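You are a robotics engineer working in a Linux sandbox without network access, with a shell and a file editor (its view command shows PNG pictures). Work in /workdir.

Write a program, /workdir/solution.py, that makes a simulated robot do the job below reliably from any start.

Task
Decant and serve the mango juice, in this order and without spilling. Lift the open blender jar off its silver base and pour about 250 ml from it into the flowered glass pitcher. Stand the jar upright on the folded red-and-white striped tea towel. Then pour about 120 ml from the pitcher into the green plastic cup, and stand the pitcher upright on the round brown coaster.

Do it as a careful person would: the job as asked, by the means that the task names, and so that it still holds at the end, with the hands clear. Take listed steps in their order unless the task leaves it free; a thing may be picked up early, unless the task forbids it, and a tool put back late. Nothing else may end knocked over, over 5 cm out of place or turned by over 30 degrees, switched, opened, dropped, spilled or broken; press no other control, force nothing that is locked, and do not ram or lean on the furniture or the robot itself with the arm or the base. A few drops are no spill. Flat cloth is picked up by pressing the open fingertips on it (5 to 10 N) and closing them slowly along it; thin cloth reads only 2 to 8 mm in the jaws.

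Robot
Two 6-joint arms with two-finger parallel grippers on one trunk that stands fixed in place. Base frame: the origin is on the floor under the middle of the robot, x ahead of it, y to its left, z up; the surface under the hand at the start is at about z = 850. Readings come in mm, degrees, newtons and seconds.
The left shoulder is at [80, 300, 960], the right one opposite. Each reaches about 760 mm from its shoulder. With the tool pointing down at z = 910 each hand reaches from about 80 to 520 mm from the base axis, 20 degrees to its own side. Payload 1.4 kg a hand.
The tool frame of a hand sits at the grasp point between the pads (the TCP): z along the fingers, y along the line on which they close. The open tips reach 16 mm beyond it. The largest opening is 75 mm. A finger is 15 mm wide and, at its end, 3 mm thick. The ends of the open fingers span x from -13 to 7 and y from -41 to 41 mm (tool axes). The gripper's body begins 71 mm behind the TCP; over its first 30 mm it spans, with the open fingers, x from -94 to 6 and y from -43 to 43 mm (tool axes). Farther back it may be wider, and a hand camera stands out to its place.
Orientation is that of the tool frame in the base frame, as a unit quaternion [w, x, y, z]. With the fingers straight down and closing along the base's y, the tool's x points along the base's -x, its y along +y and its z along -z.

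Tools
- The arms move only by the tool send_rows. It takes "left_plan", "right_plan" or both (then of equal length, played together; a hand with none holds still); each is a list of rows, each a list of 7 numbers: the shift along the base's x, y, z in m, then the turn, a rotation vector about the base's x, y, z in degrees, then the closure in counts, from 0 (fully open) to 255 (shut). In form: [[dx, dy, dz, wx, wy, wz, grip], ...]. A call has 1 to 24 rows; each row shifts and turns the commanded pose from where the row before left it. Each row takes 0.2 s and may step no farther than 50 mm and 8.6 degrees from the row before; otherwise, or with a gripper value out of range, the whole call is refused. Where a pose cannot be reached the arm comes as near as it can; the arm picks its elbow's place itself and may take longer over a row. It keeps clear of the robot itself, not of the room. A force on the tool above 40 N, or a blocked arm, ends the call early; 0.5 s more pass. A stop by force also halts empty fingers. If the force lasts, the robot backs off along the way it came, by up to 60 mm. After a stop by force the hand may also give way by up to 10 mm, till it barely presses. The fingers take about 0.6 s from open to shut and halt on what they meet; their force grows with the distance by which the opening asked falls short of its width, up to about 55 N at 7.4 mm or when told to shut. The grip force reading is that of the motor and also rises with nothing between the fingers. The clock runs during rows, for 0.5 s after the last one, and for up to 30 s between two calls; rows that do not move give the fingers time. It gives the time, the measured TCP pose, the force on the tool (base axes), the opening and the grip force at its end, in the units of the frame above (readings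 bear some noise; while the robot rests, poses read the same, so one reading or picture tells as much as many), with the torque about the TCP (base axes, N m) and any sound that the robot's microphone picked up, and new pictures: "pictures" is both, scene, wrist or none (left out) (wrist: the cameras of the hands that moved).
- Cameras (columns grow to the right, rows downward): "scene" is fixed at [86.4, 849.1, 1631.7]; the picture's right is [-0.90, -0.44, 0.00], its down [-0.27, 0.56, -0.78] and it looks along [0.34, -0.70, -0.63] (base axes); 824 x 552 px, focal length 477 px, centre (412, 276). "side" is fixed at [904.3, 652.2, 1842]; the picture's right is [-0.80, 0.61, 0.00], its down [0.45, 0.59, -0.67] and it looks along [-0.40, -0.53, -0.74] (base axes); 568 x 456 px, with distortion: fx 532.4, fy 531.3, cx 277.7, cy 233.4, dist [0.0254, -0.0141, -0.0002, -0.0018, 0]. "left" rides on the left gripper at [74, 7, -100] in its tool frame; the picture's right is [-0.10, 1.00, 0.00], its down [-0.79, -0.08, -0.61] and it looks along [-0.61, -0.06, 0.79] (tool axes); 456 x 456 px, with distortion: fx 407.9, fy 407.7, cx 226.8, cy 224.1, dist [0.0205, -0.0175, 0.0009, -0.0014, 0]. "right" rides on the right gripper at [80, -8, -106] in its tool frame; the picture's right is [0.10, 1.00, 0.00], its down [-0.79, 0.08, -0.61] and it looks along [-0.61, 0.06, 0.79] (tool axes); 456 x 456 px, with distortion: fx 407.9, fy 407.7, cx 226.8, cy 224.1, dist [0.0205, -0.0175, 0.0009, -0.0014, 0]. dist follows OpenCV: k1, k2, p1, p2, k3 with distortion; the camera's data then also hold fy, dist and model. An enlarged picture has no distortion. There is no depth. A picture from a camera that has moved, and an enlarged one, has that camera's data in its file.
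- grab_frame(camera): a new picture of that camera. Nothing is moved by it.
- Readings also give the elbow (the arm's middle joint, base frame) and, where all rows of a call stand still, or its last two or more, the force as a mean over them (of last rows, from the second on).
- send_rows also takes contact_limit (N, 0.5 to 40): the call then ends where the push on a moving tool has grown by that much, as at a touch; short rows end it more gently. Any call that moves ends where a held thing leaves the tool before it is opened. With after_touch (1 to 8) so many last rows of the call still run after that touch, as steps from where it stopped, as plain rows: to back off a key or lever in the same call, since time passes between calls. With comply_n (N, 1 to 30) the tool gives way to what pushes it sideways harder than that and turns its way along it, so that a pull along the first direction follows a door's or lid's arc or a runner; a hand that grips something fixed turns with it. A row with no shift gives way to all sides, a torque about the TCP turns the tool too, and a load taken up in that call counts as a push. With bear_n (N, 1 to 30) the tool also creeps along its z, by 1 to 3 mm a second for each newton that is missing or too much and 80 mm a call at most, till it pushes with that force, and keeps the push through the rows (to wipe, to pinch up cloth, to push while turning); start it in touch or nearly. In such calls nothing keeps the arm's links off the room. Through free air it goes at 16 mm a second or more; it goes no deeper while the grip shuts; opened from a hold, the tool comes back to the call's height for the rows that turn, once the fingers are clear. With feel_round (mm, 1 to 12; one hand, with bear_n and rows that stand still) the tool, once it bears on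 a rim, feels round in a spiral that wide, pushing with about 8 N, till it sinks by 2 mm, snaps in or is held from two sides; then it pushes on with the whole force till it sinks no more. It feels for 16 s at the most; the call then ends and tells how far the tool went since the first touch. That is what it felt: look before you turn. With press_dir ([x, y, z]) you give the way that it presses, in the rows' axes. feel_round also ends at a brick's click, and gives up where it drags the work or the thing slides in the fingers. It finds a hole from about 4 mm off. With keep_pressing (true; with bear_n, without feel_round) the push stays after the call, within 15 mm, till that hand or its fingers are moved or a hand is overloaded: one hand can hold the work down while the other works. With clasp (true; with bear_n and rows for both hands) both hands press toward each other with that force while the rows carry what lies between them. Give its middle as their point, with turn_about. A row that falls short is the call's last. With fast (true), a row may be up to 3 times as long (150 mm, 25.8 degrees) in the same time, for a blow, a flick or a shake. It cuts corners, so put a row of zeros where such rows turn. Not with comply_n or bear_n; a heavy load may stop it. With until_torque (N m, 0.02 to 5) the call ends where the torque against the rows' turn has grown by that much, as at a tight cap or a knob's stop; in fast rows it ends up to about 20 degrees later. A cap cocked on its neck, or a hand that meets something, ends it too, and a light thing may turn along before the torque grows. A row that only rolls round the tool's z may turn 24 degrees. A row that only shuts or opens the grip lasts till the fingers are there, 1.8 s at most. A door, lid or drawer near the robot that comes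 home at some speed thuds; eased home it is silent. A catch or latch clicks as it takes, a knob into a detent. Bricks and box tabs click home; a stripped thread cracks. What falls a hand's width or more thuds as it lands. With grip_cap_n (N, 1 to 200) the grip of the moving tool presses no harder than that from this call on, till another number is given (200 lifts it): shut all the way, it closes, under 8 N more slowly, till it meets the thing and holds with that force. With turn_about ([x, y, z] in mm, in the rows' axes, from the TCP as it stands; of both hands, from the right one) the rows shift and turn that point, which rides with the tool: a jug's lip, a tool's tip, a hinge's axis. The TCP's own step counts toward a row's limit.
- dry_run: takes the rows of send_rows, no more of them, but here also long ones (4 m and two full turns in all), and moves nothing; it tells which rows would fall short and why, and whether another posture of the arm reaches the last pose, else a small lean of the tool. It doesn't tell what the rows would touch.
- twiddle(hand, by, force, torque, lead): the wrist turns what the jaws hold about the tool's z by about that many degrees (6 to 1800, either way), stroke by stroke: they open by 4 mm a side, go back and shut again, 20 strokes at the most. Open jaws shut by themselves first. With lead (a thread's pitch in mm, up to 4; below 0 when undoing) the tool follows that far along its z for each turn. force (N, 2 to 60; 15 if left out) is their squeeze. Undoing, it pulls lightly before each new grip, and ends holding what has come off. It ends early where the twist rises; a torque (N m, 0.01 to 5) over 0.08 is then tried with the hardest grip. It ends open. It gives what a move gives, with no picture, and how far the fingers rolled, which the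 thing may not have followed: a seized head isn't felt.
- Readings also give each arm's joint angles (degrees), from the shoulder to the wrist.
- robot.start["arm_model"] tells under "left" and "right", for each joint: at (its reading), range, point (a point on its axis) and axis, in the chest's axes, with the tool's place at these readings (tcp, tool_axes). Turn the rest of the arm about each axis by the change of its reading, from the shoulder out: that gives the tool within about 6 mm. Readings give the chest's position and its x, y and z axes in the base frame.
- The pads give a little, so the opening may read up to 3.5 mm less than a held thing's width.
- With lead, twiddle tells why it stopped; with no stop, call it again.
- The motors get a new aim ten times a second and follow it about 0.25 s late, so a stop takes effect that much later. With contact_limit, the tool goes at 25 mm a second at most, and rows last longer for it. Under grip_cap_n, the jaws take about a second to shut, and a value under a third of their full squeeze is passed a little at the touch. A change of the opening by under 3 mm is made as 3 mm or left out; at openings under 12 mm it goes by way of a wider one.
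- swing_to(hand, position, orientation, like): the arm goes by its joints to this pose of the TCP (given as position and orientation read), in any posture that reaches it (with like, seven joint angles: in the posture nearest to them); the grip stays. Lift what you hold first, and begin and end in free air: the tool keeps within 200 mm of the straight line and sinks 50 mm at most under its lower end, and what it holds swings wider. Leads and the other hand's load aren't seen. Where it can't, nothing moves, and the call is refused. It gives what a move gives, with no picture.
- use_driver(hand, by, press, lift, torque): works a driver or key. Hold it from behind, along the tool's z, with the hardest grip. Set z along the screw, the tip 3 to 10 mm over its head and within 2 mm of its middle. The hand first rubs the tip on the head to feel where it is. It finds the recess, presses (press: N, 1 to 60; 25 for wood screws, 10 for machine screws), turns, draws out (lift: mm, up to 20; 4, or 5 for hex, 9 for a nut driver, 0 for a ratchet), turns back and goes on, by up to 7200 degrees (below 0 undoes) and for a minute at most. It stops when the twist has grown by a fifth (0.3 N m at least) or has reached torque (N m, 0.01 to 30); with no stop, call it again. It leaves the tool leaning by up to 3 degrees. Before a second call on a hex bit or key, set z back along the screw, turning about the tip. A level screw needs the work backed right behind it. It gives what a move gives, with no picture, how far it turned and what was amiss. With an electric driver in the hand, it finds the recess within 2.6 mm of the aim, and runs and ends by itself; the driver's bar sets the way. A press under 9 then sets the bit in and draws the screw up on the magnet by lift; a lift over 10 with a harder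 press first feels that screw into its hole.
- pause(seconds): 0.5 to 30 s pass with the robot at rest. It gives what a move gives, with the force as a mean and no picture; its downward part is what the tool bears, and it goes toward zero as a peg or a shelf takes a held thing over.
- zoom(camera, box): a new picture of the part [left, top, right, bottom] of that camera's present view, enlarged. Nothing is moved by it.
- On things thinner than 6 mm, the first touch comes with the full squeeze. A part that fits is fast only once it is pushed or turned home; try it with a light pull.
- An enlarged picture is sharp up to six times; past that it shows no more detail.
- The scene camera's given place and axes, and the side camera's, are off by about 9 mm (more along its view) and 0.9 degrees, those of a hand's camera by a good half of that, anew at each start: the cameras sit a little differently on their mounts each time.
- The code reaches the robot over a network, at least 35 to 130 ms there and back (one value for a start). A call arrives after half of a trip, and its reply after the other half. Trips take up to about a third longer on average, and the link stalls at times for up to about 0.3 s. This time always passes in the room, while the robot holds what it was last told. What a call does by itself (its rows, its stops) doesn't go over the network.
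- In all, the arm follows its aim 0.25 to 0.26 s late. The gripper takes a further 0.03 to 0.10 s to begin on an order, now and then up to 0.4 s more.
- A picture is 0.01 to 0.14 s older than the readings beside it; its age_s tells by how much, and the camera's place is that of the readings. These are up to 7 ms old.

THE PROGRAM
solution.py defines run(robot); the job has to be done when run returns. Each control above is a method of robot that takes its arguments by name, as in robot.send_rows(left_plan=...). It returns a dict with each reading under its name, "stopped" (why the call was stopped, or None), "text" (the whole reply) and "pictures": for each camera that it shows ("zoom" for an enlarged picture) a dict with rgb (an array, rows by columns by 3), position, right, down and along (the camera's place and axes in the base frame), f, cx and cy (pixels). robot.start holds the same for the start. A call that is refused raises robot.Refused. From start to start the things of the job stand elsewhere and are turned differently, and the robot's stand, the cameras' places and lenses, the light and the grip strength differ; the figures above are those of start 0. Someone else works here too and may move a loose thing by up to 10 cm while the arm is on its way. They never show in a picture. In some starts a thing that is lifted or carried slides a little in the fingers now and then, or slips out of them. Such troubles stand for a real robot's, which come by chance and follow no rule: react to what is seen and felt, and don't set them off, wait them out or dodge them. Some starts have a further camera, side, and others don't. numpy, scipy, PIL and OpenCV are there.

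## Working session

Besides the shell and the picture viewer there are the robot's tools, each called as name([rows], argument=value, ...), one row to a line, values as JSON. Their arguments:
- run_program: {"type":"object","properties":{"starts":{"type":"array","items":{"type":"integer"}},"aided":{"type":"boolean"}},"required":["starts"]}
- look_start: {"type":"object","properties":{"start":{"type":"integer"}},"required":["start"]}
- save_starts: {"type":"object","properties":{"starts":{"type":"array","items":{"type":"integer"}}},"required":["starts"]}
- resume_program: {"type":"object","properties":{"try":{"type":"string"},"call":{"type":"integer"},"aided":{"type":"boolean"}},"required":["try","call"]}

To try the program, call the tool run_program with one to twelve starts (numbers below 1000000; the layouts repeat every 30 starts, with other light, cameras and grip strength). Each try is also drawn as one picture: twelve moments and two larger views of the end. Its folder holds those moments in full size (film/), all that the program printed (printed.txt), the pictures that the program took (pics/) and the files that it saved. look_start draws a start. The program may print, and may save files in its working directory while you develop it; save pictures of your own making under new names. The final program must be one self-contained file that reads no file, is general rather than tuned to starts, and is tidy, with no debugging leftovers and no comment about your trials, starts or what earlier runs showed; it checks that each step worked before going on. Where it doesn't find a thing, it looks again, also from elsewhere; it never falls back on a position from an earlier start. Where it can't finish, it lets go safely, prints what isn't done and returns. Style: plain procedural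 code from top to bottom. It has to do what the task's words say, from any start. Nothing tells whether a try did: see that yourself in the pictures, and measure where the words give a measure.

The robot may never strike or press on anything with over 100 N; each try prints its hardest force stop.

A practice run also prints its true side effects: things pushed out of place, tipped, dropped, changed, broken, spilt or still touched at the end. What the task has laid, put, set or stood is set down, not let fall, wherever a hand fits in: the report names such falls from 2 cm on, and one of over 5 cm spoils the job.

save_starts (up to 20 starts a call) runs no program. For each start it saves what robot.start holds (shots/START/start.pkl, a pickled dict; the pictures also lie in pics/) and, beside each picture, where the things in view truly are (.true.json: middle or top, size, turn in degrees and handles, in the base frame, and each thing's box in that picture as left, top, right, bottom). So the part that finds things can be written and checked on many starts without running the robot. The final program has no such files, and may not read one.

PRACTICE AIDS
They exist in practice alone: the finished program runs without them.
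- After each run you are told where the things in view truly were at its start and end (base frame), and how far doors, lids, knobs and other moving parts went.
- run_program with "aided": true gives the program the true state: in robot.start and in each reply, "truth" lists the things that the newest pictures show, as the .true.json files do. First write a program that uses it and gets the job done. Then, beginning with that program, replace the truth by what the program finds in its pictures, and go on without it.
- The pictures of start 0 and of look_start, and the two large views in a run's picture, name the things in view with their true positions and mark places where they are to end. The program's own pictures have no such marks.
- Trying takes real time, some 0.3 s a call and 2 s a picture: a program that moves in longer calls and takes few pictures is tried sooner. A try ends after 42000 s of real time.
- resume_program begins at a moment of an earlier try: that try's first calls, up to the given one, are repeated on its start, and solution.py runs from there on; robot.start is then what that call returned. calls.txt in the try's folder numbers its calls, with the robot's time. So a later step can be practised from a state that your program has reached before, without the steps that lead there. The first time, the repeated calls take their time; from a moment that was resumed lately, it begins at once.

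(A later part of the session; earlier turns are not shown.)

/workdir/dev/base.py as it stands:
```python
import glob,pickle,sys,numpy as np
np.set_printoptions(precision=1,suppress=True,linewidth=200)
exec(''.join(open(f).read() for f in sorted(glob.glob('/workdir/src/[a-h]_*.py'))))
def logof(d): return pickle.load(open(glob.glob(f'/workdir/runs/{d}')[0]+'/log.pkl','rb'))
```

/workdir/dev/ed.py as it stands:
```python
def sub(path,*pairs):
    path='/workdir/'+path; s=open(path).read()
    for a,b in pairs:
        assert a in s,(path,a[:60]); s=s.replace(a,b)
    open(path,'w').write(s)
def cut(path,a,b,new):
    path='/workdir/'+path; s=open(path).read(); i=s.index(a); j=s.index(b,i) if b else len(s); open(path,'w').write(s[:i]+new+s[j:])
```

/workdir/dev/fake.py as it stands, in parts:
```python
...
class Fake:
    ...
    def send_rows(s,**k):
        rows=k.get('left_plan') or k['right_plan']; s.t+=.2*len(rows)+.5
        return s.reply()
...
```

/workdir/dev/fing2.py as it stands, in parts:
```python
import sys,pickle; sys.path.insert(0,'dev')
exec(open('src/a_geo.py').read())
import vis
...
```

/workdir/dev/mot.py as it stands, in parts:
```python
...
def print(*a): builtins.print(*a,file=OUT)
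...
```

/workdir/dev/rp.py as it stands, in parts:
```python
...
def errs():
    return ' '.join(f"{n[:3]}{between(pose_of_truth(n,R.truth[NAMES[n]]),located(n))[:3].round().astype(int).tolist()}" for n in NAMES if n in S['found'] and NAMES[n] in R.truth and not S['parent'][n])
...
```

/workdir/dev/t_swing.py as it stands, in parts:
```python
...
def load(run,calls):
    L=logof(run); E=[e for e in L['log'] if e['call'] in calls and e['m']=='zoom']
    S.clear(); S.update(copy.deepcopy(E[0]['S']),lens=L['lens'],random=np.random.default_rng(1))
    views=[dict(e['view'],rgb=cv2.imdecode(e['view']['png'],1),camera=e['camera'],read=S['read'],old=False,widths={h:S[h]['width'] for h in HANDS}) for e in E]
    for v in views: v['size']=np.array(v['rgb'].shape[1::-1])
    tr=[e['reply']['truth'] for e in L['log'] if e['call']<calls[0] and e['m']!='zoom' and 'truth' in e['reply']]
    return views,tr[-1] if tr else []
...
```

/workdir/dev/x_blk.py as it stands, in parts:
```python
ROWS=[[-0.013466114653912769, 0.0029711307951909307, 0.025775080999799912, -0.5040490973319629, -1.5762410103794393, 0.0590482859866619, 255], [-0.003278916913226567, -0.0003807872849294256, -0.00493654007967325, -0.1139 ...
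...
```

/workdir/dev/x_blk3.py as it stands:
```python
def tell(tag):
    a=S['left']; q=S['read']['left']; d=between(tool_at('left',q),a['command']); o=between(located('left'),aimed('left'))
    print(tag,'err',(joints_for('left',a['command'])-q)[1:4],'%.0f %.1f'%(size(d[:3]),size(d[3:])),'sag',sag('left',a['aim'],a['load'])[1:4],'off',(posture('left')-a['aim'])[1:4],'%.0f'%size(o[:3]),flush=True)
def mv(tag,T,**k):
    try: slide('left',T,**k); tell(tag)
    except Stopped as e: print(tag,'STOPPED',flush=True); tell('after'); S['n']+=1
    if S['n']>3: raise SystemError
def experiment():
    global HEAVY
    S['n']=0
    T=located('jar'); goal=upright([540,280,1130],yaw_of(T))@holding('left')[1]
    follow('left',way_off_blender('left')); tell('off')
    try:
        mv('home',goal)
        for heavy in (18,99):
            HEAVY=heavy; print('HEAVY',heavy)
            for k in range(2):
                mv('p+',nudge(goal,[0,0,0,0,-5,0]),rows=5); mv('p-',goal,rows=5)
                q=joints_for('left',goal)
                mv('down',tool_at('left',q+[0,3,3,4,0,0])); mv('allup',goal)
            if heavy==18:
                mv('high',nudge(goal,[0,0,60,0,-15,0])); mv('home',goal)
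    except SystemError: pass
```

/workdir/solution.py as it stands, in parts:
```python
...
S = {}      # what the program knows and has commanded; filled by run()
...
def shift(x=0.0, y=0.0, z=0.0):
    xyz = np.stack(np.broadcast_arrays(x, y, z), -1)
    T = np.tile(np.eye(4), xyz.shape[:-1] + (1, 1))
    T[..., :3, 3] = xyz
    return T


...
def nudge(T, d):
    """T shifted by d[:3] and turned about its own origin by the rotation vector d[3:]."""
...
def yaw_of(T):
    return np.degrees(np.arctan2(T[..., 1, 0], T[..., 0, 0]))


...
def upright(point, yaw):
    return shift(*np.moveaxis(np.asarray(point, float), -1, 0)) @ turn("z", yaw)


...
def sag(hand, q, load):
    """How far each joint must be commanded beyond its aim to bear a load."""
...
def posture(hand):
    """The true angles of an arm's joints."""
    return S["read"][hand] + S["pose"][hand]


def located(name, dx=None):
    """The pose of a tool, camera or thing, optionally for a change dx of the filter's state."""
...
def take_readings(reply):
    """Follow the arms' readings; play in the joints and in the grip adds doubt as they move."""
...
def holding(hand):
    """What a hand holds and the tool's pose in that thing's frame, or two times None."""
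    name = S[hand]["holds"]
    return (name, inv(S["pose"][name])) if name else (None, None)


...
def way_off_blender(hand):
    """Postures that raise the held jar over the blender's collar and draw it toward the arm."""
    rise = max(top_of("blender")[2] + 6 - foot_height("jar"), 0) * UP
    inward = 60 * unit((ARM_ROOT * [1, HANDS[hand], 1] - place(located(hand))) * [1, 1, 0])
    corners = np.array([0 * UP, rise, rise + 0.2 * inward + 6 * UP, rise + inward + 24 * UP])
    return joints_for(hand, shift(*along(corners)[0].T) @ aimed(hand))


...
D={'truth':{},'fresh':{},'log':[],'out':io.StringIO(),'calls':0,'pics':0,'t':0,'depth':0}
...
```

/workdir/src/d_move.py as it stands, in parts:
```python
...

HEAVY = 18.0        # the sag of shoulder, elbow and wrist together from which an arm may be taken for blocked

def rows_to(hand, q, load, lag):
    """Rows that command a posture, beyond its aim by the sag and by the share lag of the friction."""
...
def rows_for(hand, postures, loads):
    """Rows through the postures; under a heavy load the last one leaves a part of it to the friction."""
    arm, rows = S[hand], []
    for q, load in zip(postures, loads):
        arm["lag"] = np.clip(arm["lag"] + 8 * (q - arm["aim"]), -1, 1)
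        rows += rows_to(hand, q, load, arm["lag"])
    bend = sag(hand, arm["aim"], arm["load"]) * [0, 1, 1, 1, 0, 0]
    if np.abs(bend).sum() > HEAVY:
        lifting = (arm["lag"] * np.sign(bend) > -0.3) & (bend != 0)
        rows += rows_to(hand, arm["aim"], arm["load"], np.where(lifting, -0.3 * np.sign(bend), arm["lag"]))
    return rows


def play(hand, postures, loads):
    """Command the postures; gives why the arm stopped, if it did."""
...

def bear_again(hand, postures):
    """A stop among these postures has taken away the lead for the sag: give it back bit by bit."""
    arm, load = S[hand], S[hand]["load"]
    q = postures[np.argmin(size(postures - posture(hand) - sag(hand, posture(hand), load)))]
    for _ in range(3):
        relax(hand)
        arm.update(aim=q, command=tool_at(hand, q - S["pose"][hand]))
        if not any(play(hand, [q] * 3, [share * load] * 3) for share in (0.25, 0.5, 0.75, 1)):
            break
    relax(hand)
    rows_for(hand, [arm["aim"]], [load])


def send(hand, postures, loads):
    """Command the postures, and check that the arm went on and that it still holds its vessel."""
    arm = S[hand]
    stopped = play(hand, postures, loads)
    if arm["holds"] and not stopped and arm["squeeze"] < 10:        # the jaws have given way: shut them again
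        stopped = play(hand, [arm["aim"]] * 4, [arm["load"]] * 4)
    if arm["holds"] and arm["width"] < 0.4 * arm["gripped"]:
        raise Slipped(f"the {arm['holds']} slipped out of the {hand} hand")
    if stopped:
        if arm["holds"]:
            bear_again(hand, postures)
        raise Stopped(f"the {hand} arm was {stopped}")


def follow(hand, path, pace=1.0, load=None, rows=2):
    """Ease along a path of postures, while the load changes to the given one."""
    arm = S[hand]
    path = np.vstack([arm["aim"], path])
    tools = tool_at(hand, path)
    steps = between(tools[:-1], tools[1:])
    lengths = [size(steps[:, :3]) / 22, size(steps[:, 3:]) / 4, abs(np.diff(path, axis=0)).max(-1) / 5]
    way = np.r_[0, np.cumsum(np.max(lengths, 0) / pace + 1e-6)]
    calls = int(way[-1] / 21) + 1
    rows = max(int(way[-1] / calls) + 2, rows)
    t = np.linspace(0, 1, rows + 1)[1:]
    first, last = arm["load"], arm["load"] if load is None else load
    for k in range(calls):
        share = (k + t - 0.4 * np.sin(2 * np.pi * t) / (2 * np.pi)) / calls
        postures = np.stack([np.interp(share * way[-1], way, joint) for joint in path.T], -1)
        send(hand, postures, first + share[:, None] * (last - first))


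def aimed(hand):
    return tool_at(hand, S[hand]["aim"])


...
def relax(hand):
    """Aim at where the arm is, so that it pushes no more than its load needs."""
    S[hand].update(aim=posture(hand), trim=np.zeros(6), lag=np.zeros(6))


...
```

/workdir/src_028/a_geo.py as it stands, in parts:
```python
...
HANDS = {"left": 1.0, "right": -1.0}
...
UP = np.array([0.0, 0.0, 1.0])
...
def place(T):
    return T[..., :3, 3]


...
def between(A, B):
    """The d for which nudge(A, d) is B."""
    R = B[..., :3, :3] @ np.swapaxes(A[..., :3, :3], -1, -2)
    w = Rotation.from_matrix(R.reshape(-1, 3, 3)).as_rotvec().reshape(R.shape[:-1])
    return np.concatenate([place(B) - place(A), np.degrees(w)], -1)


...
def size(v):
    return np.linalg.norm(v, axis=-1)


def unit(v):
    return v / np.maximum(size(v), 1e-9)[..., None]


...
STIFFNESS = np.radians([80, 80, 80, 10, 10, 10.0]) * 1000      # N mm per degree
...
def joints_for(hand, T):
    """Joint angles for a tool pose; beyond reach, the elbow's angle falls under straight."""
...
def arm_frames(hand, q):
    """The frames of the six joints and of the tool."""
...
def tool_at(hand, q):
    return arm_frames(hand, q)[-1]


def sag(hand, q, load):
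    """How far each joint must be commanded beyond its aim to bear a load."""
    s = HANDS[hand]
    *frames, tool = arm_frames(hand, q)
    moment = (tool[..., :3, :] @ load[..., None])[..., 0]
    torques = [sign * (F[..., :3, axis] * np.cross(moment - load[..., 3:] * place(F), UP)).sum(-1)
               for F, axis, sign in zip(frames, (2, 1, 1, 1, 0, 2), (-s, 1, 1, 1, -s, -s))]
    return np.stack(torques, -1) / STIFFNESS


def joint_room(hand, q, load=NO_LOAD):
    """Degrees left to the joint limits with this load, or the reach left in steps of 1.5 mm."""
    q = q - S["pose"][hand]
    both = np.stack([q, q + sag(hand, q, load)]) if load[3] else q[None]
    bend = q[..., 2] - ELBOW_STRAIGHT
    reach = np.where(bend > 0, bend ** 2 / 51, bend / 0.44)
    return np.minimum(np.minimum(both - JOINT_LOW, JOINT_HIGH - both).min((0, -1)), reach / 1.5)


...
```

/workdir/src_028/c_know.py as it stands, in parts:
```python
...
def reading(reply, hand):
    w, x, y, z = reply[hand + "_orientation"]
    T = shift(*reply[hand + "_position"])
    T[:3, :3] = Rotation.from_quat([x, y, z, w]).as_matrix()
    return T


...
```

```bash
cd /workdir; export OMP_NUM_THREADS=1; cat > dev/t_b.py <<'EOF'
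exec(open('/workdir/dev/base.py').read())
L0=[e for e in pickle.load(open('/workdir/runs/028_start45/log.pkl','rb'))['log'] if 86<=e['call']<=96]
L=pickle.load(open('/workdir/runs/033_start45/log.pkl','rb'))['log']
for e in L0+L:
    if e['m']=='send_rows':
        h='left'; a=e['arms'][h]; q=np.delete(e['reply'][h+'_joint angles'],2); qc=joints_for(h,a['command']); R=np.array(e['kw'][h+'_plan'])
        d=between(reading(e['reply'],h),a['command'])
        print(e['call'],e['t'],len(R),'q',q[1:4],'qc',qc[1:4],'aim',(a['aim']-e['off'][h])[1:4],'%.0f %.1f'%(size(d[:3]),size(d[3:])),e['reply']['left_force'],e['reply']['left_moment'],(e['reply']['stopped'] or '')[:20]); 
        if e is L[0]: print(np.round(R[:,:6]*[1e3,1e3,1e3,1,1,1],1))
EOF
python dev/t_b.py
```

```text
86 148.6 5 q [ 49.   54.1 -24.2] qc [ 48.4  54.5 -23.6] aim [ 48.7  54.1 -23.7] 6 2.0 [-2.3, 1.0, -1.3] [-0.33, -0.11, -0.03] 
88 152.3 4 q [ 48.7  53.6 -23.7] qc [ 47.2  51.9 -28.3] aim [ 49.   53.8 -23.9] 46 7.9 [-9.4, 2.4, -8.3] [0.04, -0.13, 0.03] 
89 153.7 4 q [ 48.6  53.3 -23.4] qc [ 46.   50.6 -31.5] aim [ 49.   53.4 -23.5] 79 14.4 [-4.6, 1.4, -8.2] [0.25, -0.05, 0.07] 
90 155.1 4 q [ 48.6  52.6 -23. ] qc [ 45.   49.5 -33.9] aim [ 49.   53.1 -23.2] 103 19.9 [-3.3, 0.8, -9.0] [0.52, 0.11, 0.14] 
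91 156.5 4 q [ 48.5  52.1 -22.9] qc [ 44.1  48.3 -36.4] aim [ 49.   52.7 -22.8] 128 25.0 [-9.8, 2.8, -12.9] [0.68, 0.15, 0.03] 
92 158.5 7 q [ 49.3  47.5 -18.7] qc [ 45.2  43.2 -31.7] aim [ 49.5  47.6 -18.1] 126 24.9 [-9.0, 2.5, -12.4] [0.72, 0.21, -0.08] 
96 164.2 16 q [  4.3 110.  -16.1] qc [ -3.4 104.3 -44. ] aim [  1.  107.2 -28.8] 201 48.0 [0.6, -1.6, -10.0] [0.87, -0.09, -0.01] stopped in row 16 (l
96 161.3 7 q [ 33.4  72.4 -23.5] qc [ 27.9  68.6 -39.1] aim [ 32.3  71.5 -25. ] 140 28.6 [-6.8, 1.2, -5.5] [-0.08, 0.04, -0.03] stopped in row 7 (le
[[-13.    2.1  13.2  -0.6  -1.6   0.1]
 [ -8.1   0.7   2.   -0.    0.1   0. ]
 [-11.4   1.1   1.9   0.    0.2   0. ]
 [-13.    1.3   2.1  -0.    0.2   0. ]
 [-10.9   1.    1.8  -0.1   0.1  -0. ]
 [ -7.9   0.7   1.3  -0.1   0.1  -0. ]
 [  7.1  -2.1 -13.4   0.6   2.   -0. ]]
97 162.5 3 q [ 33.4  72.5 -24.1] qc [ 31.2  70.6 -28.6] aim [ 32.3  71.5 -25. ] 53 9.4 [2.6, -0.6, -2.4] [0.18, 0.13, -0.02] 
98 163.7 3 q [ 33.3  73.1 -25.5] qc [ 30.   69.7 -32.2] aim [ 32.3  71.5 -25. ] 84 15.1 [7.0, -2.1, -2.9] [0.32, 0.29, -0.03] 
99 164.9 3 q [ 33.1  73.3 -26. ] qc [ 28.8  68.8 -35.7] aim [ 32.3  71.5 -25. ] 114 21.4 [0.4, 0.6, -8.4] [0.54, 0.26, 0.05] 
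100 166.8 4 q [ 33.4  73.6 -25.1] qc [ 27.9  68.1 -39.1] aim [ 32.3  71.5 -25. ] 149 28.5 [-4.0, 1.8, -3.2] [-0.19, 0.0, -0.01] stopped in row 4 (le
101 168.0 3 q [ 33.3  73.9 -25.9] qc [ 31.2  70.6 -28.6] aim [ 32.3  71.5 -25. ] 57 8.2 [3.9, -0.9, -1.9] [0.05, 0.17, 0.03] 
102 169.2 3 q [ 33.2  73.8 -26.1] qc [ 30.   69.7 -32.2] aim [ 32.3  71.5 -25. ] 87 14.5 [2.4, -0.1, -5.1] [0.3, 0.21, 0.07] 
103 170.4 3 q [ 33.1  73.7 -26.3] qc [ 28.8  68.8 -35.7] aim [ 32.3  71.5 -25. ] 116 20.9 [1.6, -0.2, -7.8] [0.52, 0.23, 0.05] 
104 172.3 4 q [ 33.4  74.2 -25.7] qc [ 27.9  68.1 -39.1] aim [ 32.3  71.5 -25. ] 151 28.1 [-3.2, 2.2, -2.0] [-0.09, 0.09, -0.03] stopped in row 4 (le
105 173.5 3 q [ 33.3  74.7 -27. ] qc [ 31.2  70.6 -28.6] aim [ 32.3  71.5 -25. ] 60 7.3 [4.2, 0.0, -1.6] [0.01, 0.2, -0.07] 
106 174.7 3 q [ 33.2  75.2 -28.2] qc [ 30.   69.7 -32.2] aim [ 32.3  71.5 -25. ] 90 13.1 [-2.4, 0.5, -7.0] [0.21, 0.04, 0.0] 
107 175.9 3 q [ 33.1  75.3 -28.8] qc [ 28.8  68.8 -35.7] aim [ 32.3  71.5 -25. ] 119 19.3 [10.0, -2.4, -4.9] [0.46, 0.37, 0.0] 
108 177.8 4 q [ 33.2  75.8 -28.1] qc [ 27.9  68.1 -39.1] aim [ 32.3  71.5 -25. ] 154 26.6 [-3.8, 1.4, -2.2] [-0.16, 0.09, -0.12] stopped in row 4 (le
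```

```bash
cd /workdir; export OMP_NUM_THREADS=1; cat > dev/t_d.py <<'EOF'
exec(open('/workdir/dev/base.py').read())
rows=[r for r in pickle.load(open('/tmp/errs.pkl','rb')) if not r[6] and not (r[5] and r[2]=='start37')]
out=[]
for p,a,run,call,holds,s,dirty,st,C,aim,load,h,off in rows:
    t=between(tool_at(h,aim),C); r=between(tool_at(h,aim-off),C); e=joints_for(h,C)-(aim-off); et=joints_for(h,C)-aim
    out.append(dict(run=run,call=call,s=s,st=st[-2:],tp=size(t[:3]),tr=size(t[3:]),rp=size(r[:3]),rr=size(r[3:]),e4=abs(e[3]),t4=abs(et[3]),off=off,q=aim,e=e))
for key in ('tr','tp','rr','t4'):
    o=sorted(out,key=lambda r:-r[key]); print(key,'stop ranks',[(k,r['run'],round(r[key],1)) for k,r in enumerate(o) if r['s']],'max',[(r['run'],round(r[key],1)) for r in o[:6]])
for r in sorted(out,key=lambda r:-r['tr'])[:25]: print(r['run'],r['call'],r['s'],r['st'],'true %.0f %.1f read %.0f %.1f'%(r['tp'],r['tr'],r['rp'],r['rr']),r['off'])
EOF
python dev/t_d.py
```

```text
tr stop ranks [(2, 'start57', np.float64(31.4)), (7, 'start45', np.float64(30.3)), (40, 'start43', np.float64(28.3))] max [('start40', np.float64(33.4)), ('start40', np.float64(33.0)), ('start57', np.float64(31.4)), ('start45', np.float64(31.0)), ('start40', np.float64(30.4)), ('start40', np.float64(30.3))]
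tp stop ranks [(35, 'start43', np.float64(153.3)), (68, 'start57', np.float64(144.0)), (143, 'start45', np.float64(132.7))] max [('start83', np.float64(189.6)), ('start83', np.float64(185.5)), ('start83', np.float64(184.8)), ('start41', np.float64(176.7)), ('start41', np.float64(173.5)), ('start41', np.float64(172.8))]
rr stop ranks [(33, 'start57', np.float64(26.6)), (46, 'start45', np.float64(26.2)), (100, 'start43', np.float64(24.4))] max [('start30', np.float64(28.3)), ('start50', np.float64(28.0)), ('start61', np.float64(27.9)), ('start50', np.float64(27.9)), ('start40', np.float64(27.8)), ('start30', np.float64(27.6))]
t4 stop ranks [(0, 'start57', np.float64(19.2)), (1, 'start45', np.float64(19.0)), (2, 'start43', np.float64(18.7))] max [('start57', np.float64(19.2)), ('start45', np.float64(19.0)), ('start43', np.float64(18.7)), ('start39', np.float64(18.4)), ('start83', np.float64(18.4)), ('start44', np.float64(17.8))]
start40 90 False ['grip_and_lift', 'slide'] true 149 33.4 read 139 27.8 [-0.1 -0.1  0.5  2.2  0.3 -3.5]
start40 91 False ['grip_and_lift', 'slide'] true 144 33.0 read 134 27.4 [-0.1 -0.1  0.5  2.2  0.3 -3.5]
start57 101 True ['approach', 'go'] true 144 31.4 read 123 26.6 [-0.7  1.2 -0.5  4.  -1.  -0.2]
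start45 91 False ['grip_and_lift', 'slide'] true 161 31.0 read 138 27.1 [ 0.6  1.2 -0.3  3.8  1.7  0.9]
start40 99 False ['approach', 'go'] true 86 30.4 read 75 24.0 [-0.1  0.2  0.5  2.5  0.2 -3.5]
start40 95 False ['approach', 'go'] true 95 30.3 read 86 24.5 [-0.1 -0.1  0.6  2.2  0.3 -3.5]
start45 92 False ['grip_and_lift', 'slide'] true 153 30.3 read 130 26.4 [ 0.6  1.2 -0.3  3.8  1.7  0.9]
start45 96 True ['approach', 'go'] true 133 30.3 read 113 26.2 [ 0.6  1.2 -0.3  3.8  1.7  0.9]
start83 284 False ['approach', 'go'] true 163 29.9 read 145 25.7 [-0.6  1.6 -1.1  2.6  0.3 -2.6]
start41 138 False ['grip_and_lift', 'slide'] true 134 29.8 read 134 27.5 [ 0.4 -0.8  1.5 -0.6 -0.5 -2.7]
start41 139 False ['grip_and_lift', 'slide'] true 134 29.8 read 134 27.5 [ 0.4 -0.8  1.5 -0.6 -0.5 -2.7]
start57 96 False ['grip_and_lift', 'slide'] true 155 29.5 read 135 26.1 [-0.6  1.  -0.7  3.8 -1.   0.8]
start57 97 False ['grip_and_lift', 'slide'] true 154 29.5 read 134 26.0 [-0.6  1.  -0.7  3.8 -1.   0.8]
start43 148 False ['grip_and_lift', 'slide'] true 142 29.3 read 122 26.1 [-0.2  0.7  0.1  3.7  0.6  1.5]
start83 280 False ['raise_clear', 'slide'] true 190 29.3 read 170 25.5 [-0.6  1.5 -1.1  2.6  0.3 -2.5]
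start33 245 False ['tilt_to', 'slide'] true 153 29.3 read 136 25.0 [-0.9  1.7 -1.   1.  -1.4 -4.1]
start43 149 False ['grip_and_lift', 'slide'] true 142 29.3 read 122 26.1 [-0.2  0.7  0.1  3.7  0.6  1.5]
start44 301 False ['tilt_to', 'slide'] true 156 29.3 read 131 24.2 [-1.8  1.3 -0.6  3.6 -0.2  1.7]
start39 304 False ['tilt_to', 'slide'] true 160 29.2 read 137 24.7 [-0.5  0.9  0.1  3.   0.9  1.3]
start30 200 False ['grip_and_lift', 'slide'] true 142 29.1 read 143 28.3 [-0.4 -0.2  0.5 -0.2 -0.6 -1. ]
start39 303 False ['tilt_to', 'slide'] true 161 29.1 read 138 24.6 [-0.5  0.9  0.1  3.   0.9  1.3]
start33 244 False ['tilt_to', 'slide'] true 152 29.1 read 136 24.7 [-0.9  1.7 -1.   1.  -1.4 -4.1]
start83 276 False ['grip_and_lift', 'slide'] true 185 29.1 read 166 25.3 [-0.6  1.5 -1.2  2.6  0.3 -2.6]
start83 275 False ['grip_and_lift', 'slide'] true 185 29.1 read 166 25.3 [-0.6  1.5 -1.2  2.6  0.3 -2.6]
start44 300 False ['tilt_to', 'slide'] true 156 29.0 read 131 23.9 [-1.8  1.3 -0.6  3.6 -0.2  1.7]
```

```bash
cd /workdir; export OMP_NUM_THREADS=1; cat > dev/t_d.py <<'EOF'
exec(open('/workdir/dev/base.py').read())
rows=[r for r in pickle.load(open('/tmp/errs.pkl','rb')) if not r[6] and not (r[5] and r[2]=='start37')]
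out=[]
def feats(h,qtrue,C):
    T=tool_at(h,qtrue); t=between(T,C)
    J=np.array([(place(tool_at(h,qtrue+0.01*np.eye(6)[j]))-place(T))/0.01 for j in range(6)]).T   # mm/deg
    K=J@np.diag(np.degrees(1)/(STIFFNESS*np.degrees(1)) *1)@J.T*np.degrees(1)   # mm/N
    u=unit(t[:3])
    return dict(tp=size(t[:3]),cz=size(K[:,2]),cu=u@K@u,cmax=np.linalg.eigvalsh(K)[-1],F=size(np.linalg.solve(K,t[:3])),tr=size(t[3:]))
for p,a,run,call,holds,s,dirty,st,C,aim,load,h,off in rows:
    if p<70: continue
    f=feats(h,aim,C)
    if not s:
        k=p/size(between(tool_at(h,aim-off),C)[:3]); f['tp']+=p-p/k
    out.append(dict(f,run=run,call=call,s=s,st=st[-2:]))
for name,fn in [(f'{c}/{key}',lambda r,c=c,key=key:(r['tp']-c)/r[key]) for key in('cz','cu','cmax') for c in (0,30,60,90)]+[('F',lambda r:r['F'])]:
    o=sorted(out,key=lambda r:-fn(r)); print(name,'stops',[(k,r['run'][5:],round(float(fn(r)),2)) for k,r in enumerate(o) if r['s']],'max',[(r['run'][5:],r['call'],round(float(fn(r)),2)) for r in o[:5]])
EOF
python dev/t_d.py
```

```text
0/cz stops [(3, '45', 15.14), (8, '57', 14.58), (48, '43', 12.61)] max [('40', 99, 15.65), ('32', 213, 15.26), ('32', 212, 15.17), ('45', 96, 15.14), ('40', 95, 15.02)]
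30/cz stops [(0, '45', 11.72), (1, '57', 11.55), (27, '43', 10.14)] max [('45', 96, 11.72), ('57', 101, 11.55), ('32', 213, 11.47), ('32', 212, 11.38), ('44', 148, 11.27)]
60/cz stops [(0, '57', 8.51), (3, '45', 8.29), (18, '43', 7.67)] max [('57', 101, 8.51), ('83', 275, 8.48), ('50', 352, 8.48), ('45', 96, 8.29), ('83', 276, 8.16)]
90/cz stops [(8, '57', 5.47), (19, '43', 5.21), (32, '45', 4.87)] max [('83', 275, 6.36), ('50', 352, 6.24), ('83', 276, 6.05), ('83', 280, 6.05), ('41', 266, 5.71)]
0/cu stops [(1, '45', 15.52), (4, '57', 15.06), (32, '43', 13.14)] max [('40', 99, 15.91), ('45', 96, 15.52), ('44', 148, 15.14), ('40', 95, 15.09), ('57', 101, 15.06)]
30/cu stops [(0, '45', 12.01), (1, '57', 11.92), (18, '43', 10.57)] max [('45', 96, 12.01), ('57', 101, 11.92), ('44', 148, 11.57), ('32', 213, 11.15), ('39', 154, 11.04)]
60/cu stops [(0, '57', 8.78), (3, '45', 8.5), (16, '43', 8.0)] max [('57', 101, 8.78), ('83', 275, 8.78), ('83', 280, 8.51), ('45', 96, 8.5), ('83', 276, 8.47)]
90/cu stops [(10, '57', 5.65), (16, '43', 5.42), (35, '45', 4.99)] max [('83', 275, 6.59), ('83', 280, 6.32), ('83', 276, 6.28), ('50', 352, 6.22), ('41', 271, 5.87)]
0/cmax stops [(1, '45', 15.12), (4, '57', 14.58), (40, '43', 12.61)] max [('40', 99, 15.55), ('45', 96, 15.12), ('40', 95, 14.97), ('44', 148, 14.69), ('57', 101, 14.58)]
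30/cmax stops [(0, '45', 11.7), (1, '57', 11.54), (24, '43', 10.14)] max [('45', 96, 11.7), ('57', 101, 11.54), ('44', 148, 11.23), ('32', 213, 10.94), ('45', 91, 10.78)]
60/cmax stops [(0, '57', 8.5), (3, '45', 8.28), (17, '43', 7.67)] max [('57', 101, 8.5), ('83', 275, 8.41), ('50', 352, 8.4), ('45', 96, 8.28), ('83', 280, 8.14)]
90/cmax stops [(8, '57', 5.47), (18, '43', 5.21), (31, '45', 4.86)] max [('83', 275, 6.31), ('50', 352, 6.19), ('83', 280, 6.05), ('83', 276, 6.01), ('41', 271, 5.66)]
F stops [(61, '43', 56.58), (301, '45', 27.51), (313, '57', 26.7)] max [('53', 161, 540.25), ('53', 162, 518.45), ('38', 151, 425.5), ('38', 152, 386.79), ('53', 160, 337.3)]
```

```bash
cd /workdir; python - <<'EOF'
exec(open('dev/ed.py').read())
rows=open('dev/x_blk.py').read().split('\n')[0]
s=open('dev/x_blk3.py').read()
s=rows+'\n'+s.replace("    follow('left',way_off_blender('left')); tell('off')\n","""    arm=S['left']; r=S['robot'].send_rows(left_plan=ROWS+[[0,0,0,0,0,0,255]]*5); take_readings(r); print(r['stopped'])
    for x in ROWS: arm['command']=nudge(arm['command'],np.r_[np.array(x[:3])*1000,x[3:6]])
    relax('left'); tell('off')
""").replace("""                mv('high',nudge(goal,[0,0,60,0,-15,0])); mv('home',goal)""","""                mv('high',nudge(goal,[0,0,60,0,-15,0])); mv('home',goal)
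                for x in (600,660,720):
                    far=upright([x,200,1130],yaw_of(T))@holding('left')[1]
                    mv('far %d'%x,shift(z=-25)@far); mv('far up',far); mv('in',shift(-30,0,10)@far)
                mv('home',goal)""")
open('dev/x_blk3.py','w').write(s)
cut('src/d_move.py','def bear_again','def send(hand','''def bear_again(hand, postures):
    """A stop among these postures has taken away the lead for the sag: give most of it back bit by bit."""
    arm, load = S[hand], S[hand]["load"]
    q = postures[np.argmin(size(postures - posture(hand) - sag(hand, posture(hand), load)))]
    for share in (0.9, 0.75, 0.6):
        relax(hand)
        arm.update(aim=q, command=tool_at(hand, q - S["pose"][hand]))
        if not play(hand, [q] * 12, np.outer(np.linspace(0.1, 1, 12), share * load)):
            break
    arm["load"] = load


''')
EOF
python dev/resume.py 028_start45 95 dev/x_blk3.py && python -c "import ast;ast.parse(open('solution.py').read())"
```

```text
(no output)
```

resume_program(try="028_start45", call=95)

```text
start 45: the program ran to its end; ended at 215 s after 30 calls; force stops 0; side effects: blender jar is still touched; picture: runs/034_start45/film.png
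truly, at the start (base frame, mm): blender jar middle [777.0, 170.0, 1116.0], turned 123.0 degrees; flowered glass pitcher middle [557.0, 67.0, 958.0], turned 94.0 degrees; folded tea towel middle [437.0, 422.0, 858.0], turned 130.0 degrees; plastic cup middle [455.0, -190.0, 900.0], turned -48.0 degrees; coaster middle [397.0, 88.0, 853.0], turned -90.0 degrees; drinking glass middle [625.0, -300.0, 912.0], turned -70.0 degrees; drinking glass middle [635.0, -180.0, 912.0], turned -90.0 degrees; drinking glass middle [640.0, -420.0, 912.0], turned -50.0 degrees; blender speed dial middle [695.0, 150.0, 936.0], turned to 0.0 degrees (shut 0.0, open 120.0); mango middle [718.0, 398.0, 883.0], turned -28.0 degrees; mango middle [750.0, 477.0, 884.0], turned -20.0 degrees; green tray middle [781.0, 464.0, 864.0], turned -115.0 degrees; blender base middle [790.0, 150.0, 931.0], turned -90.0 degrees; spoon middle [390.0, 750.0, 859.0], turned -90.0 degrees
truly, at the end (base frame, mm): blender jar middle [535.0, 301.0, 1130.0], turned 124.0 degrees; flowered glass pitcher middle [557.0, 67.0, 958.0], turned 94.0 degrees; folded tea towel middle [437.0, 422.0, 858.0], turned 130.0 degrees; plastic cup middle [455.0, -190.0, 900.0], turned -48.0 degrees; coaster middle [397.0, 88.0, 853.0], turned -90.0 degrees; mango middle [718.0, 398.0, 883.0], turned -28.0 degrees; blender speed dial middle [695.0, 150.0, 936.0], turned to 0.0 degrees (shut 0.0, open 120.0); mango middle [750.0, 477.0, 884.0], turned -20.0 degrees; drive coupling middle [790.0, 150.0, 993.0], turned to -0.0 degrees (shut 0.0, open 360.0); green tray middle [781.0, 464.0, 864.0], turned -115.0 degrees; blender base middle [790.0, 150.0, 931.0], turned -90.0 degrees; mango middle [790.0, 551.0, 884.0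], turned -32.0 degrees
truly, parts that move: blender speed dial turns from 0 (shut) to 120 (open) degrees: 0 at the start, 0 to 0 on the way, 0 at the end; drive coupling turns from 0 (shut) to 360 (open) degrees: -0 at the start, -0 to -0 on the way, -0 at the end
ag [ -3.5  -3.3 -12.2] off [0. 0. 0.] 0
home err [ -5.9  -8.8 -21.5] 196 45.7 sag [ -3.3  -3.6 -14.8] off [2.8 5.4 7.4] 89
HEAVY 18
p+ err [ -5.2  -9.9 -22. ] 202 46.4 sag [ -3.3  -3.7 -15. ] off [2.1 7.  7.2] 97
p- err [ -5.8  -9.6 -21.2] 201 45.8 sag [ -3.3  -3.6 -14.8] off [3.2 6.2 7.1] 98
down err [-10.1  -5.6 -20.3] 195 44.6 sag [ -3.3  -3.6 -14. ] off [7.5 2.8 7. ] 99
allup err [ -5.7  -9.1 -21.2] 197 45.1 sag [ -3.3  -3.6 -14.8] off [2.6 5.7 6.6] 88
p+ err [ -5.2  -9.9 -22. ] 202 46.3 sag [ -3.3  -3.7 -15. ] off [2.1 7.  7.2] 97
p- err [ -6.1  -9.4 -21. ] 201 45.8 sag [ -3.3  -3.6 -14.8] off [3.5 6.  6.9] 97
down err [-10.3  -5.6 -20.1] 196 44.7 sag [ -3.3  -3.6 -14. ] off [7.7 2.8 6.8] 100
allup err [ -5.3  -9.4 -21.4] 197 45.2 sag [ -3.3  -3.6 -14.8] off [2.2 6.  6.8] 88
high err [ -2.  -13.3 -22.6] 209 47.7 sag [ -3.3  -3.7 -15.2] off [-0.6  9.8  7.7] 104
home err [ -6.  -10.  -21.2] 205 46.5 sag [ -3.3  -3.6 -14.8] off [3.1 6.9 7.1] 102
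far 600 err [ -7.   -6.6 -27.5] 202 46.9 sag [ -3.8  -3.6 -14.4] off [ 4.   3.2 13.3] 99
far up err [ -6.6  -6.8 -27.3] 200 46.6 sag [ -3.8  -3.6 -14.4] off [ 3.6  3.4 13.7] 99
in err [ -7.   -6.7 -27.6] 198 46.5 sag [ -3.5  -3.6 -14.3] off [ 3.7  3.8 14. ] 101
far 660 err [ -6.7  -7.2 -26.6] 211 47.2 sag [ -4.2  -3.6 -14.5] off [ 3.2  3.8 12.3] 99
far up err [ -6.4  -7.4 -26.2] 209 46.7 sag [ -4.2  -3.6 -14.5] off [ 3.   4.1 12.4] 99
in err [ -7.2  -6.6 -26.9] 207 46.8 sag [ -4.   -3.6 -14.5] off [ 3.4  3.8 13.2] 101
far 720 err [ -6.3  -6.3 -27.2] 210 47.6 sag [ -4.6  -3.6 -14.6] off [ 2.5  2.9 13.4] 92
far up err [ -6.3  -7.3 -26.6] 216 47.7 sag [ -4.6  -3.5 -14.6] off [ 2.5  4.  12.8] 98
in err [ -6.2  -8.3 -26.4] 217 47.9 sag [ -4.4  -3.6 -14.6] off [ 2.   5.5 12.1] 101
home err [ -6.6  -8.6 -22.3] 203 46.5 sag [ -3.3  -3.6 -14.8] off [3.5 5.7 8.2] 99
HEAVY 99
p+ err [ -6.   -9.8 -23.5] 213 48.6 sag [ -3.3  -3.7 -15. ] off [2.  6.9 7.7] 97
p- err [ -5.4  -9.9 -22.1] 203 47.0 sag [ -3.3  -3.6 -14.8] off [2.8 5.5 8. ] 92
down err [ -9.9  -5.9 -20.4] 196 45.0 sag [ -3.3  -3.6 -14. ] off [7.3 3.1 7.1] 100
allup err [ -5.9  -9.7 -22.5] 208 47.2 sag [ -3.3  -3.6 -14.8] off [1.9 5.3 6.9] 81
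p+ err [ -6.1  -9.7 -23.5] 213 48.7 sag [ -3.3  -3.7 -15. ] off [2.1 6.8 7.7] 97
p- err [ -5.4 -10.5 -21. ] 204 46.3 sag [ -3.3  -3.6 -14.8] off [2.8 6.1 6.9] 93
down err [-10.   -5.9 -20.4] 197 45.2 sag [ -3.3  -3.6 -14. ] off [7.4 3.1 7.1] 101
allup err [ -5.9  -9.8 -22.7] 209 47.7 sag [ -3.3  -3.6 -14.8] off [1.9 5.4 7.1] 82
```

```bash
cd /workdir; cat runs/034_start45/printed.txt | cut -c1-170
```

```text
stopped in row 21 (left hand): the arm was blocked; the commanded pose is now the measured one
off err [ -7.9  -5.4 -27.9] 200 47.8 sag [ -3.5  -3.3 -12.2] off [0. 0. 0.] 0
home err [ -5.9  -8.8 -21.5] 196 45.7 sag [ -3.3  -3.6 -14.8] off [2.8 5.4 7.4] 89
HEAVY 18
p+ err [ -5.2  -9.9 -22. ] 202 46.4 sag [ -3.3  -3.7 -15. ] off [2.1 7.  7.2] 97
p- err [ -5.8  -9.6 -21.2] 201 45.8 sag [ -3.3  -3.6 -14.8] off [3.2 6.2 7.1] 98
down err [-10.1  -5.6 -20.3] 195 44.6 sag [ -3.3  -3.6 -14. ] off [7.5 2.8 7. ] 99
allup err [ -5.7  -9.1 -21.2] 197 45.1 sag [ -3.3  -3.6 -14.8] off [2.6 5.7 6.6] 88
p+ err [ -5.2  -9.9 -22. ] 202 46.3 sag [ -3.3  -3.7 -15. ] off [2.1 7.  7.2] 97
p- err [ -6.1  -9.4 -21. ] 201 45.8 sag [ -3.3  -3.6 -14.8] off [3.5 6.  6.9] 97
down err [-10.3  -5.6 -20.1] 196 44.7 sag [ -3.3  -3.6 -14. ] off [7.7 2.8 6.8] 100
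allup err [ -5.3  -9.4 -21.4] 197 45.2 sag [ -3.3  -3.6 -14.8] off [2.2 6.  6.8] 88
high err [ -2.  -13.3 -22.6] 209 47.7 sag [ -3.3  -3.7 -15.2] off [-0.6  9.8  7.7] 104
home err [ -6.  -10.  -21.2] 205 46.5 sag [ -3.3  -3.6 -14.8] off [3.1 6.9 7.1] 102
far 600 err [ -7.   -6.6 -27.5] 202 46.9 sag [ -3.8  -3.6 -14.4] off [ 4.   3.2 13.3] 99
far up err [ -6.6  -6.8 -27.3] 200 46.6 sag [ -3.8  -3.6 -14.4] off [ 3.6  3.4 13.7] 99
in err [ -7.   -6.7 -27.6] 198 46.5 sag [ -3.5  -3.6 -14.3] off [ 3.7  3.8 14. ] 101
far 660 err [ -6.7  -7.2 -26.6] 211 47.2 sag [ -4.2  -3.6 -14.5] off [ 3.2  3.8 12.3] 99
far up err [ -6.4  -7.4 -26.2] 209 46.7 sag [ -4.2  -3.6 -14.5] off [ 3.   4.1 12.4] 99
in err [ -7.2  -6.6 -26.9] 207 46.8 sag [ -4.   -3.6 -14.5] off [ 3.4  3.8 13.2] 101
far 720 err [ -6.3  -6.3 -27.2] 210 47.6 sag [ -4.6  -3.6 -14.6] off [ 2.5  2.9 13.4] 92
far up err [ -6.3  -7.3 -26.6] 216 47.7 sag [ -4.6  -3.5 -14.6] off [ 2.5  4.  12.8] 98
in err [ -6.2  -8.3 -26.4] 217 47.9 sag [ -4.4  -3.6 -14.6] off [ 2.   5.5 12.1] 101
home err [ -6.6  -8.6 -22.3] 203 46.5 sag [ -3.3  -3.6 -14.8] off [3.5 5.7 8.2] 99
HEAVY 99
p+ err [ -6.   -9.8 -23.5] 213 48.6 sag [ -3.3  -3.7 -15. ] off [2.  6.9 7.7] 97
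p- err [ -5.4  -9.9 -22.1] 203 47.0 sag [ -3.3  -3.6 -14.8] off [2.8 5.5 8. ] 92
down err [ -9.9  -5.9 -20.4] 196 45.0 sag [ -3.3  -3.6 -14. ] off [7.3 3.1 7.1] 100
allup err [ -5.9  -9.7 -22.5] 208 47.2 sag [ -3.3  -3.6 -14.8] off [1.9 5.3 6.9] 81
p+ err [ -6.1  -9.7 -23.5] 213 48.7 sag [ -3.3  -3.7 -15. ] off [2.1 6.8 7.7] 97
p- err [ -5.4 -10.5 -21. ] 204 46.3 sag [ -3.3  -3.6 -14.8] off [2.8 6.1 6.9] 93
down err [-10.   -5.9 -20.4] 197 45.2 sag [ -3.3  -3.6 -14. ] off [7.4 3.1 7.1] 101
allup err [ -5.9  -9.8 -22.7] 209 47.7 sag [ -3.3  -3.6 -14.8] off [1.9 5.4 7.1] 82
```

```bash
cd /workdir; export OMP_NUM_THREADS=1; python - <<'EOF'
exec(open('dev/ed.py').read())
cut('src/a_geo.py','def sag(hand','def joint_room','''def bend_of(hand, frames, force, moment):
    """How far the joints with these frames give way to a force and its moment about the base's origin."""
    s = HANDS[hand]
    torques = [sign * (F[..., :3, axis] * (moment - np.cross(place(F), force))).sum(-1)
               for F, axis, sign in zip(frames, (2, 1, 1, 1, 0, 2), (-s, 1, 1, 1, -s, -s))]
    return np.stack(torques, -1) / STIFFNESS


def sag(hand, q, load):
    """How far each joint must be commanded beyond its aim to bear a load."""
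    *frames, tool = arm_frames(hand, q)
    return bend_of(hand, frames, load[..., 3:] * UP, np.cross((tool[..., :3, :] @ load[..., None])[..., 0], UP))


''')
EOF
cat dev/base.py; cat > dev/t_e.py <<'EOF'
exec(open('/workdir/dev/base.py').read())
def from_wrench(h,r):
    q=np.delete(r[h+'_joint angles'],2); F=np.array(r[h+'_force']); M=1000*np.array(r[h+'_moment'])+np.cross(r[h+'_position'],F)
    return q-bend_of(h,arm_frames(h,q),F,M)
for run in ('028_start32','028_start44','028_start45','033_start45'):
    L=logof(run)['log']; E=[];D_=[]
    for e in L:
        if e['m']=='send_rows':
            h='left' if 'left_plan' in e['kw'] else 'right'; a=e['arms'][h]
            if not a['holds'] or len(e['kw'][h+'_plan'])==24: continue
            qc=from_wrench(h,e['reply'])
            if e['reply']['stopped']: print(run,e['call'],'STOP cmd',qc,'aim',a['aim']-e['off'][h]); continue
            E.append(qc-joints_for(h,a['command'])); D_.append(between(tool_at(h,qc),a['command']))
    E=np.array(E);D_=np.array(D_); print(run,len(E),'mean',E.mean(0),'sd',E.std(0),'cart',D_.mean(0),D_.std(0))
EOF
timeout 250 python dev/t_e.py
```

```text
import glob,pickle,sys,numpy as np
np.set_printoptions(precision=1,suppress=True,linewidth=200)
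exec(''.join(open(f).read() for f in sorted(glob.glob('/workdir/src/[a-h]_*.py'))))
def logof(d): return pickle.load(open(glob.glob(f'/workdir/runs/{d}')[0]+'/log.pkl','rb'))
028_start32 58 mean [-0.1  0.1  0.   0.6 -0.5  0.1] sd [0.5 0.8 0.7 4.9 3.6 1. ] cart [-1.6  3.8  3.5  0.6 -0.3  1.1] [ 8.7 12.6 29.3  3.9  5.4  3.8]
028_start44 64 mean [-0.2 -0.1  0.1  0.1  0.1 -0.2] sd [0.5 0.8 1.  5.9 3.4 1. ] cart [-0.3  0.2 -0.8 -0.2  0.2  0. ] [14.1 13.6 29.6  3.4  7.1  3.8]
028_start45 96 STOP cmd [ 13.    0.9 106.9 -26.8 136.3  -2.3] aim [ 13.7   1.  107.2 -28.8 134.4  -1.6]
028_start45 99 STOP cmd [ 13.4   2.9 108.6 -25.4 134.1  -2.6] aim [ 13.7   1.  107.2 -28.8 134.4  -1.6]
028_start45 103 STOP cmd [ 12.8   2.1 111.3 -25.3 133.8  -2.5] aim [ 13.7   1.  107.2 -28.8 134.4  -1.6]
028_start45 245 STOP cmd [ 25.   17.5 124.5 -52.7 117.    3.8] aim [ 25.2  18.4 124.7 -51.5 116.8   3.6]
028_start45 70 mean [-0.   0.   0.7  0.7 -0.3 -0.3] sd [0.6 0.9 1.7 3.9 3.4 0.8] cart [ 0.6  0.4  7.7 -0.6 -1.1  0.2] [ 5.4 11.6 27.9  2.   5.1  3.6]
033_start45 96 STOP cmd [ 16.6  32.   70.5 -30.3 133.6   0. ] aim [ 16.4  32.3  71.5 -25.  137.8  -1.4]
033_start45 100 STOP cmd [ 16.8  32.7  72.5 -28.7 134.5  -0.3] aim [ 16.4  32.3  71.5 -25.  137.8  -1.4]
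033_start45 104 STOP cmd [ 16.9  33.   73.4 -28.6 135.    0.9] aim [ 16.4  32.3  71.5 -25.  137.8  -1.4]
033_start45 108 STOP cmd [ 16.4  32.8  75.  -31.1 135.7   1.2] aim [ 16.4  32.3  71.5 -25.  137.8  -1.4]
033_start45 9 mean [-0.4  0.6  2.7 -0.7  2.4  0.2] sd [0.3 0.1 1.  1.7 2.7 0.7] cart [-0.6 -8.9 26.1  0.3 -2.6 -2.6] [ 2.9  9.6 11.   0.6  2.3  2.9]
```

```bash
cd /workdir; cp src_028/a_geo.py src/a_geo.py; python - <<'EOF'
exec(open('dev/ed.py').read())
sub('src/d_move.py',('''        lifting = (arm["lag"] * np.sign(bend) > -0.3) & (bend != 0)
        rows += rows_to(hand, arm["aim"], arm["load"], np.where(lifting, -0.3 * np.sign(bend), arm["lag"]))
''','''        lifting = arm["lag"] * np.sign(bend) > -EASE * (bend != 0)
        rows += rows_to(hand, arm["aim"], arm["load"], arm["lag"])
        rows += rows_to(hand, arm["aim"], arm["load"], np.where(lifting, -EASE * np.sign(bend), arm["lag"]))
'''),('HEAVY = 18.0 ','EASE = 0.8\nHEAVY = 18.0 '),('way[-1] / 21','way[-1] / 20'))
cut('src/d_move.py','def bear_again','def send(hand','''def bear_again(hand, postures):
    """A stop among these postures has taken away the lead for the sag: give it back bit by bit."""
    arm, load = S[hand], S[hand]["load"]
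    q = postures[np.argmin(size(postures - posture(hand) - sag(hand, posture(hand), load)))]
    for top in (1.05, 1.15, 1.25):
        relax(hand)
        arm.update(aim=q, command=tool_at(hand, q - S["pose"][hand]))
        if not play(hand, [q] * 16, np.outer(np.interp(range(16), [0, 10, 12, 15], [0.1, top, top, 1]), load)):
            break


''')
open('dev/x_blk3.py','w').write('''
def tell(tag):
    a=S['left']; q=S['read']['left']; d=between(tool_at('left',q),a['command']); o=between(located('left'),aimed('left'))
    print(tag,'err',(joints_for('left',a['command'])-q)[1:4],'%.0f %.1f'%(size(d[:3]),size(d[3:])),'sag',sag('left',a['aim'],a['load'])[1:4],'off',(posture('left')-a['aim'])[1:4],'%.0f'%size(o[:3]),D['calls'],flush=True)
def mv(tag,T,**k):
    try: (slide if T.shape[-1]==4 else follow)('left',T,**k); tell(tag)
    except Stopped as e: print(tag,'STOPPED',flush=True); tell('  after'); S['n']+=1
    if S['n']>4: raise SystemError
def experiment():
    global HEAVY,EASE
    S['n']=0
    T=located('jar'); goal=upright([540,280,1130],yaw_of(T))@holding('left')[1]
    try:
        mv('off',way_off_blender('left'))
        mv('home',goal)
        for heavy,ease in ((18,.8),(18,.3),(99,0)):
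            HEAVY,EASE=heavy,ease; print('HEAVY',heavy,ease)
            for k in range(2):
                mv('p+',nudge(goal,[0,0,0,0,-5,0]),rows=5); mv('p-',goal,rows=5)
                q=joints_for('left',goal)
                mv('down',tool_at('left',q+[0,3,3,4,0,0])); mv('allup',goal)
            if heavy==18:
                for x in (630,720):
                    far=upright([x,200,1130],yaw_of(T))@holding('left')[1]
                    mv('far %d'%x,shift(z=-25)@far); mv('far up',far); mv('in',shift(-30,0,10)@far)
                mv('home',goal)
    except SystemError: pass
''')
EOF
python dev/resume.py 028_start45 95 dev/x_blk3.py && python -c "import ast;ast.parse(open('solution.py').read())"
```

```text
(no output)
```

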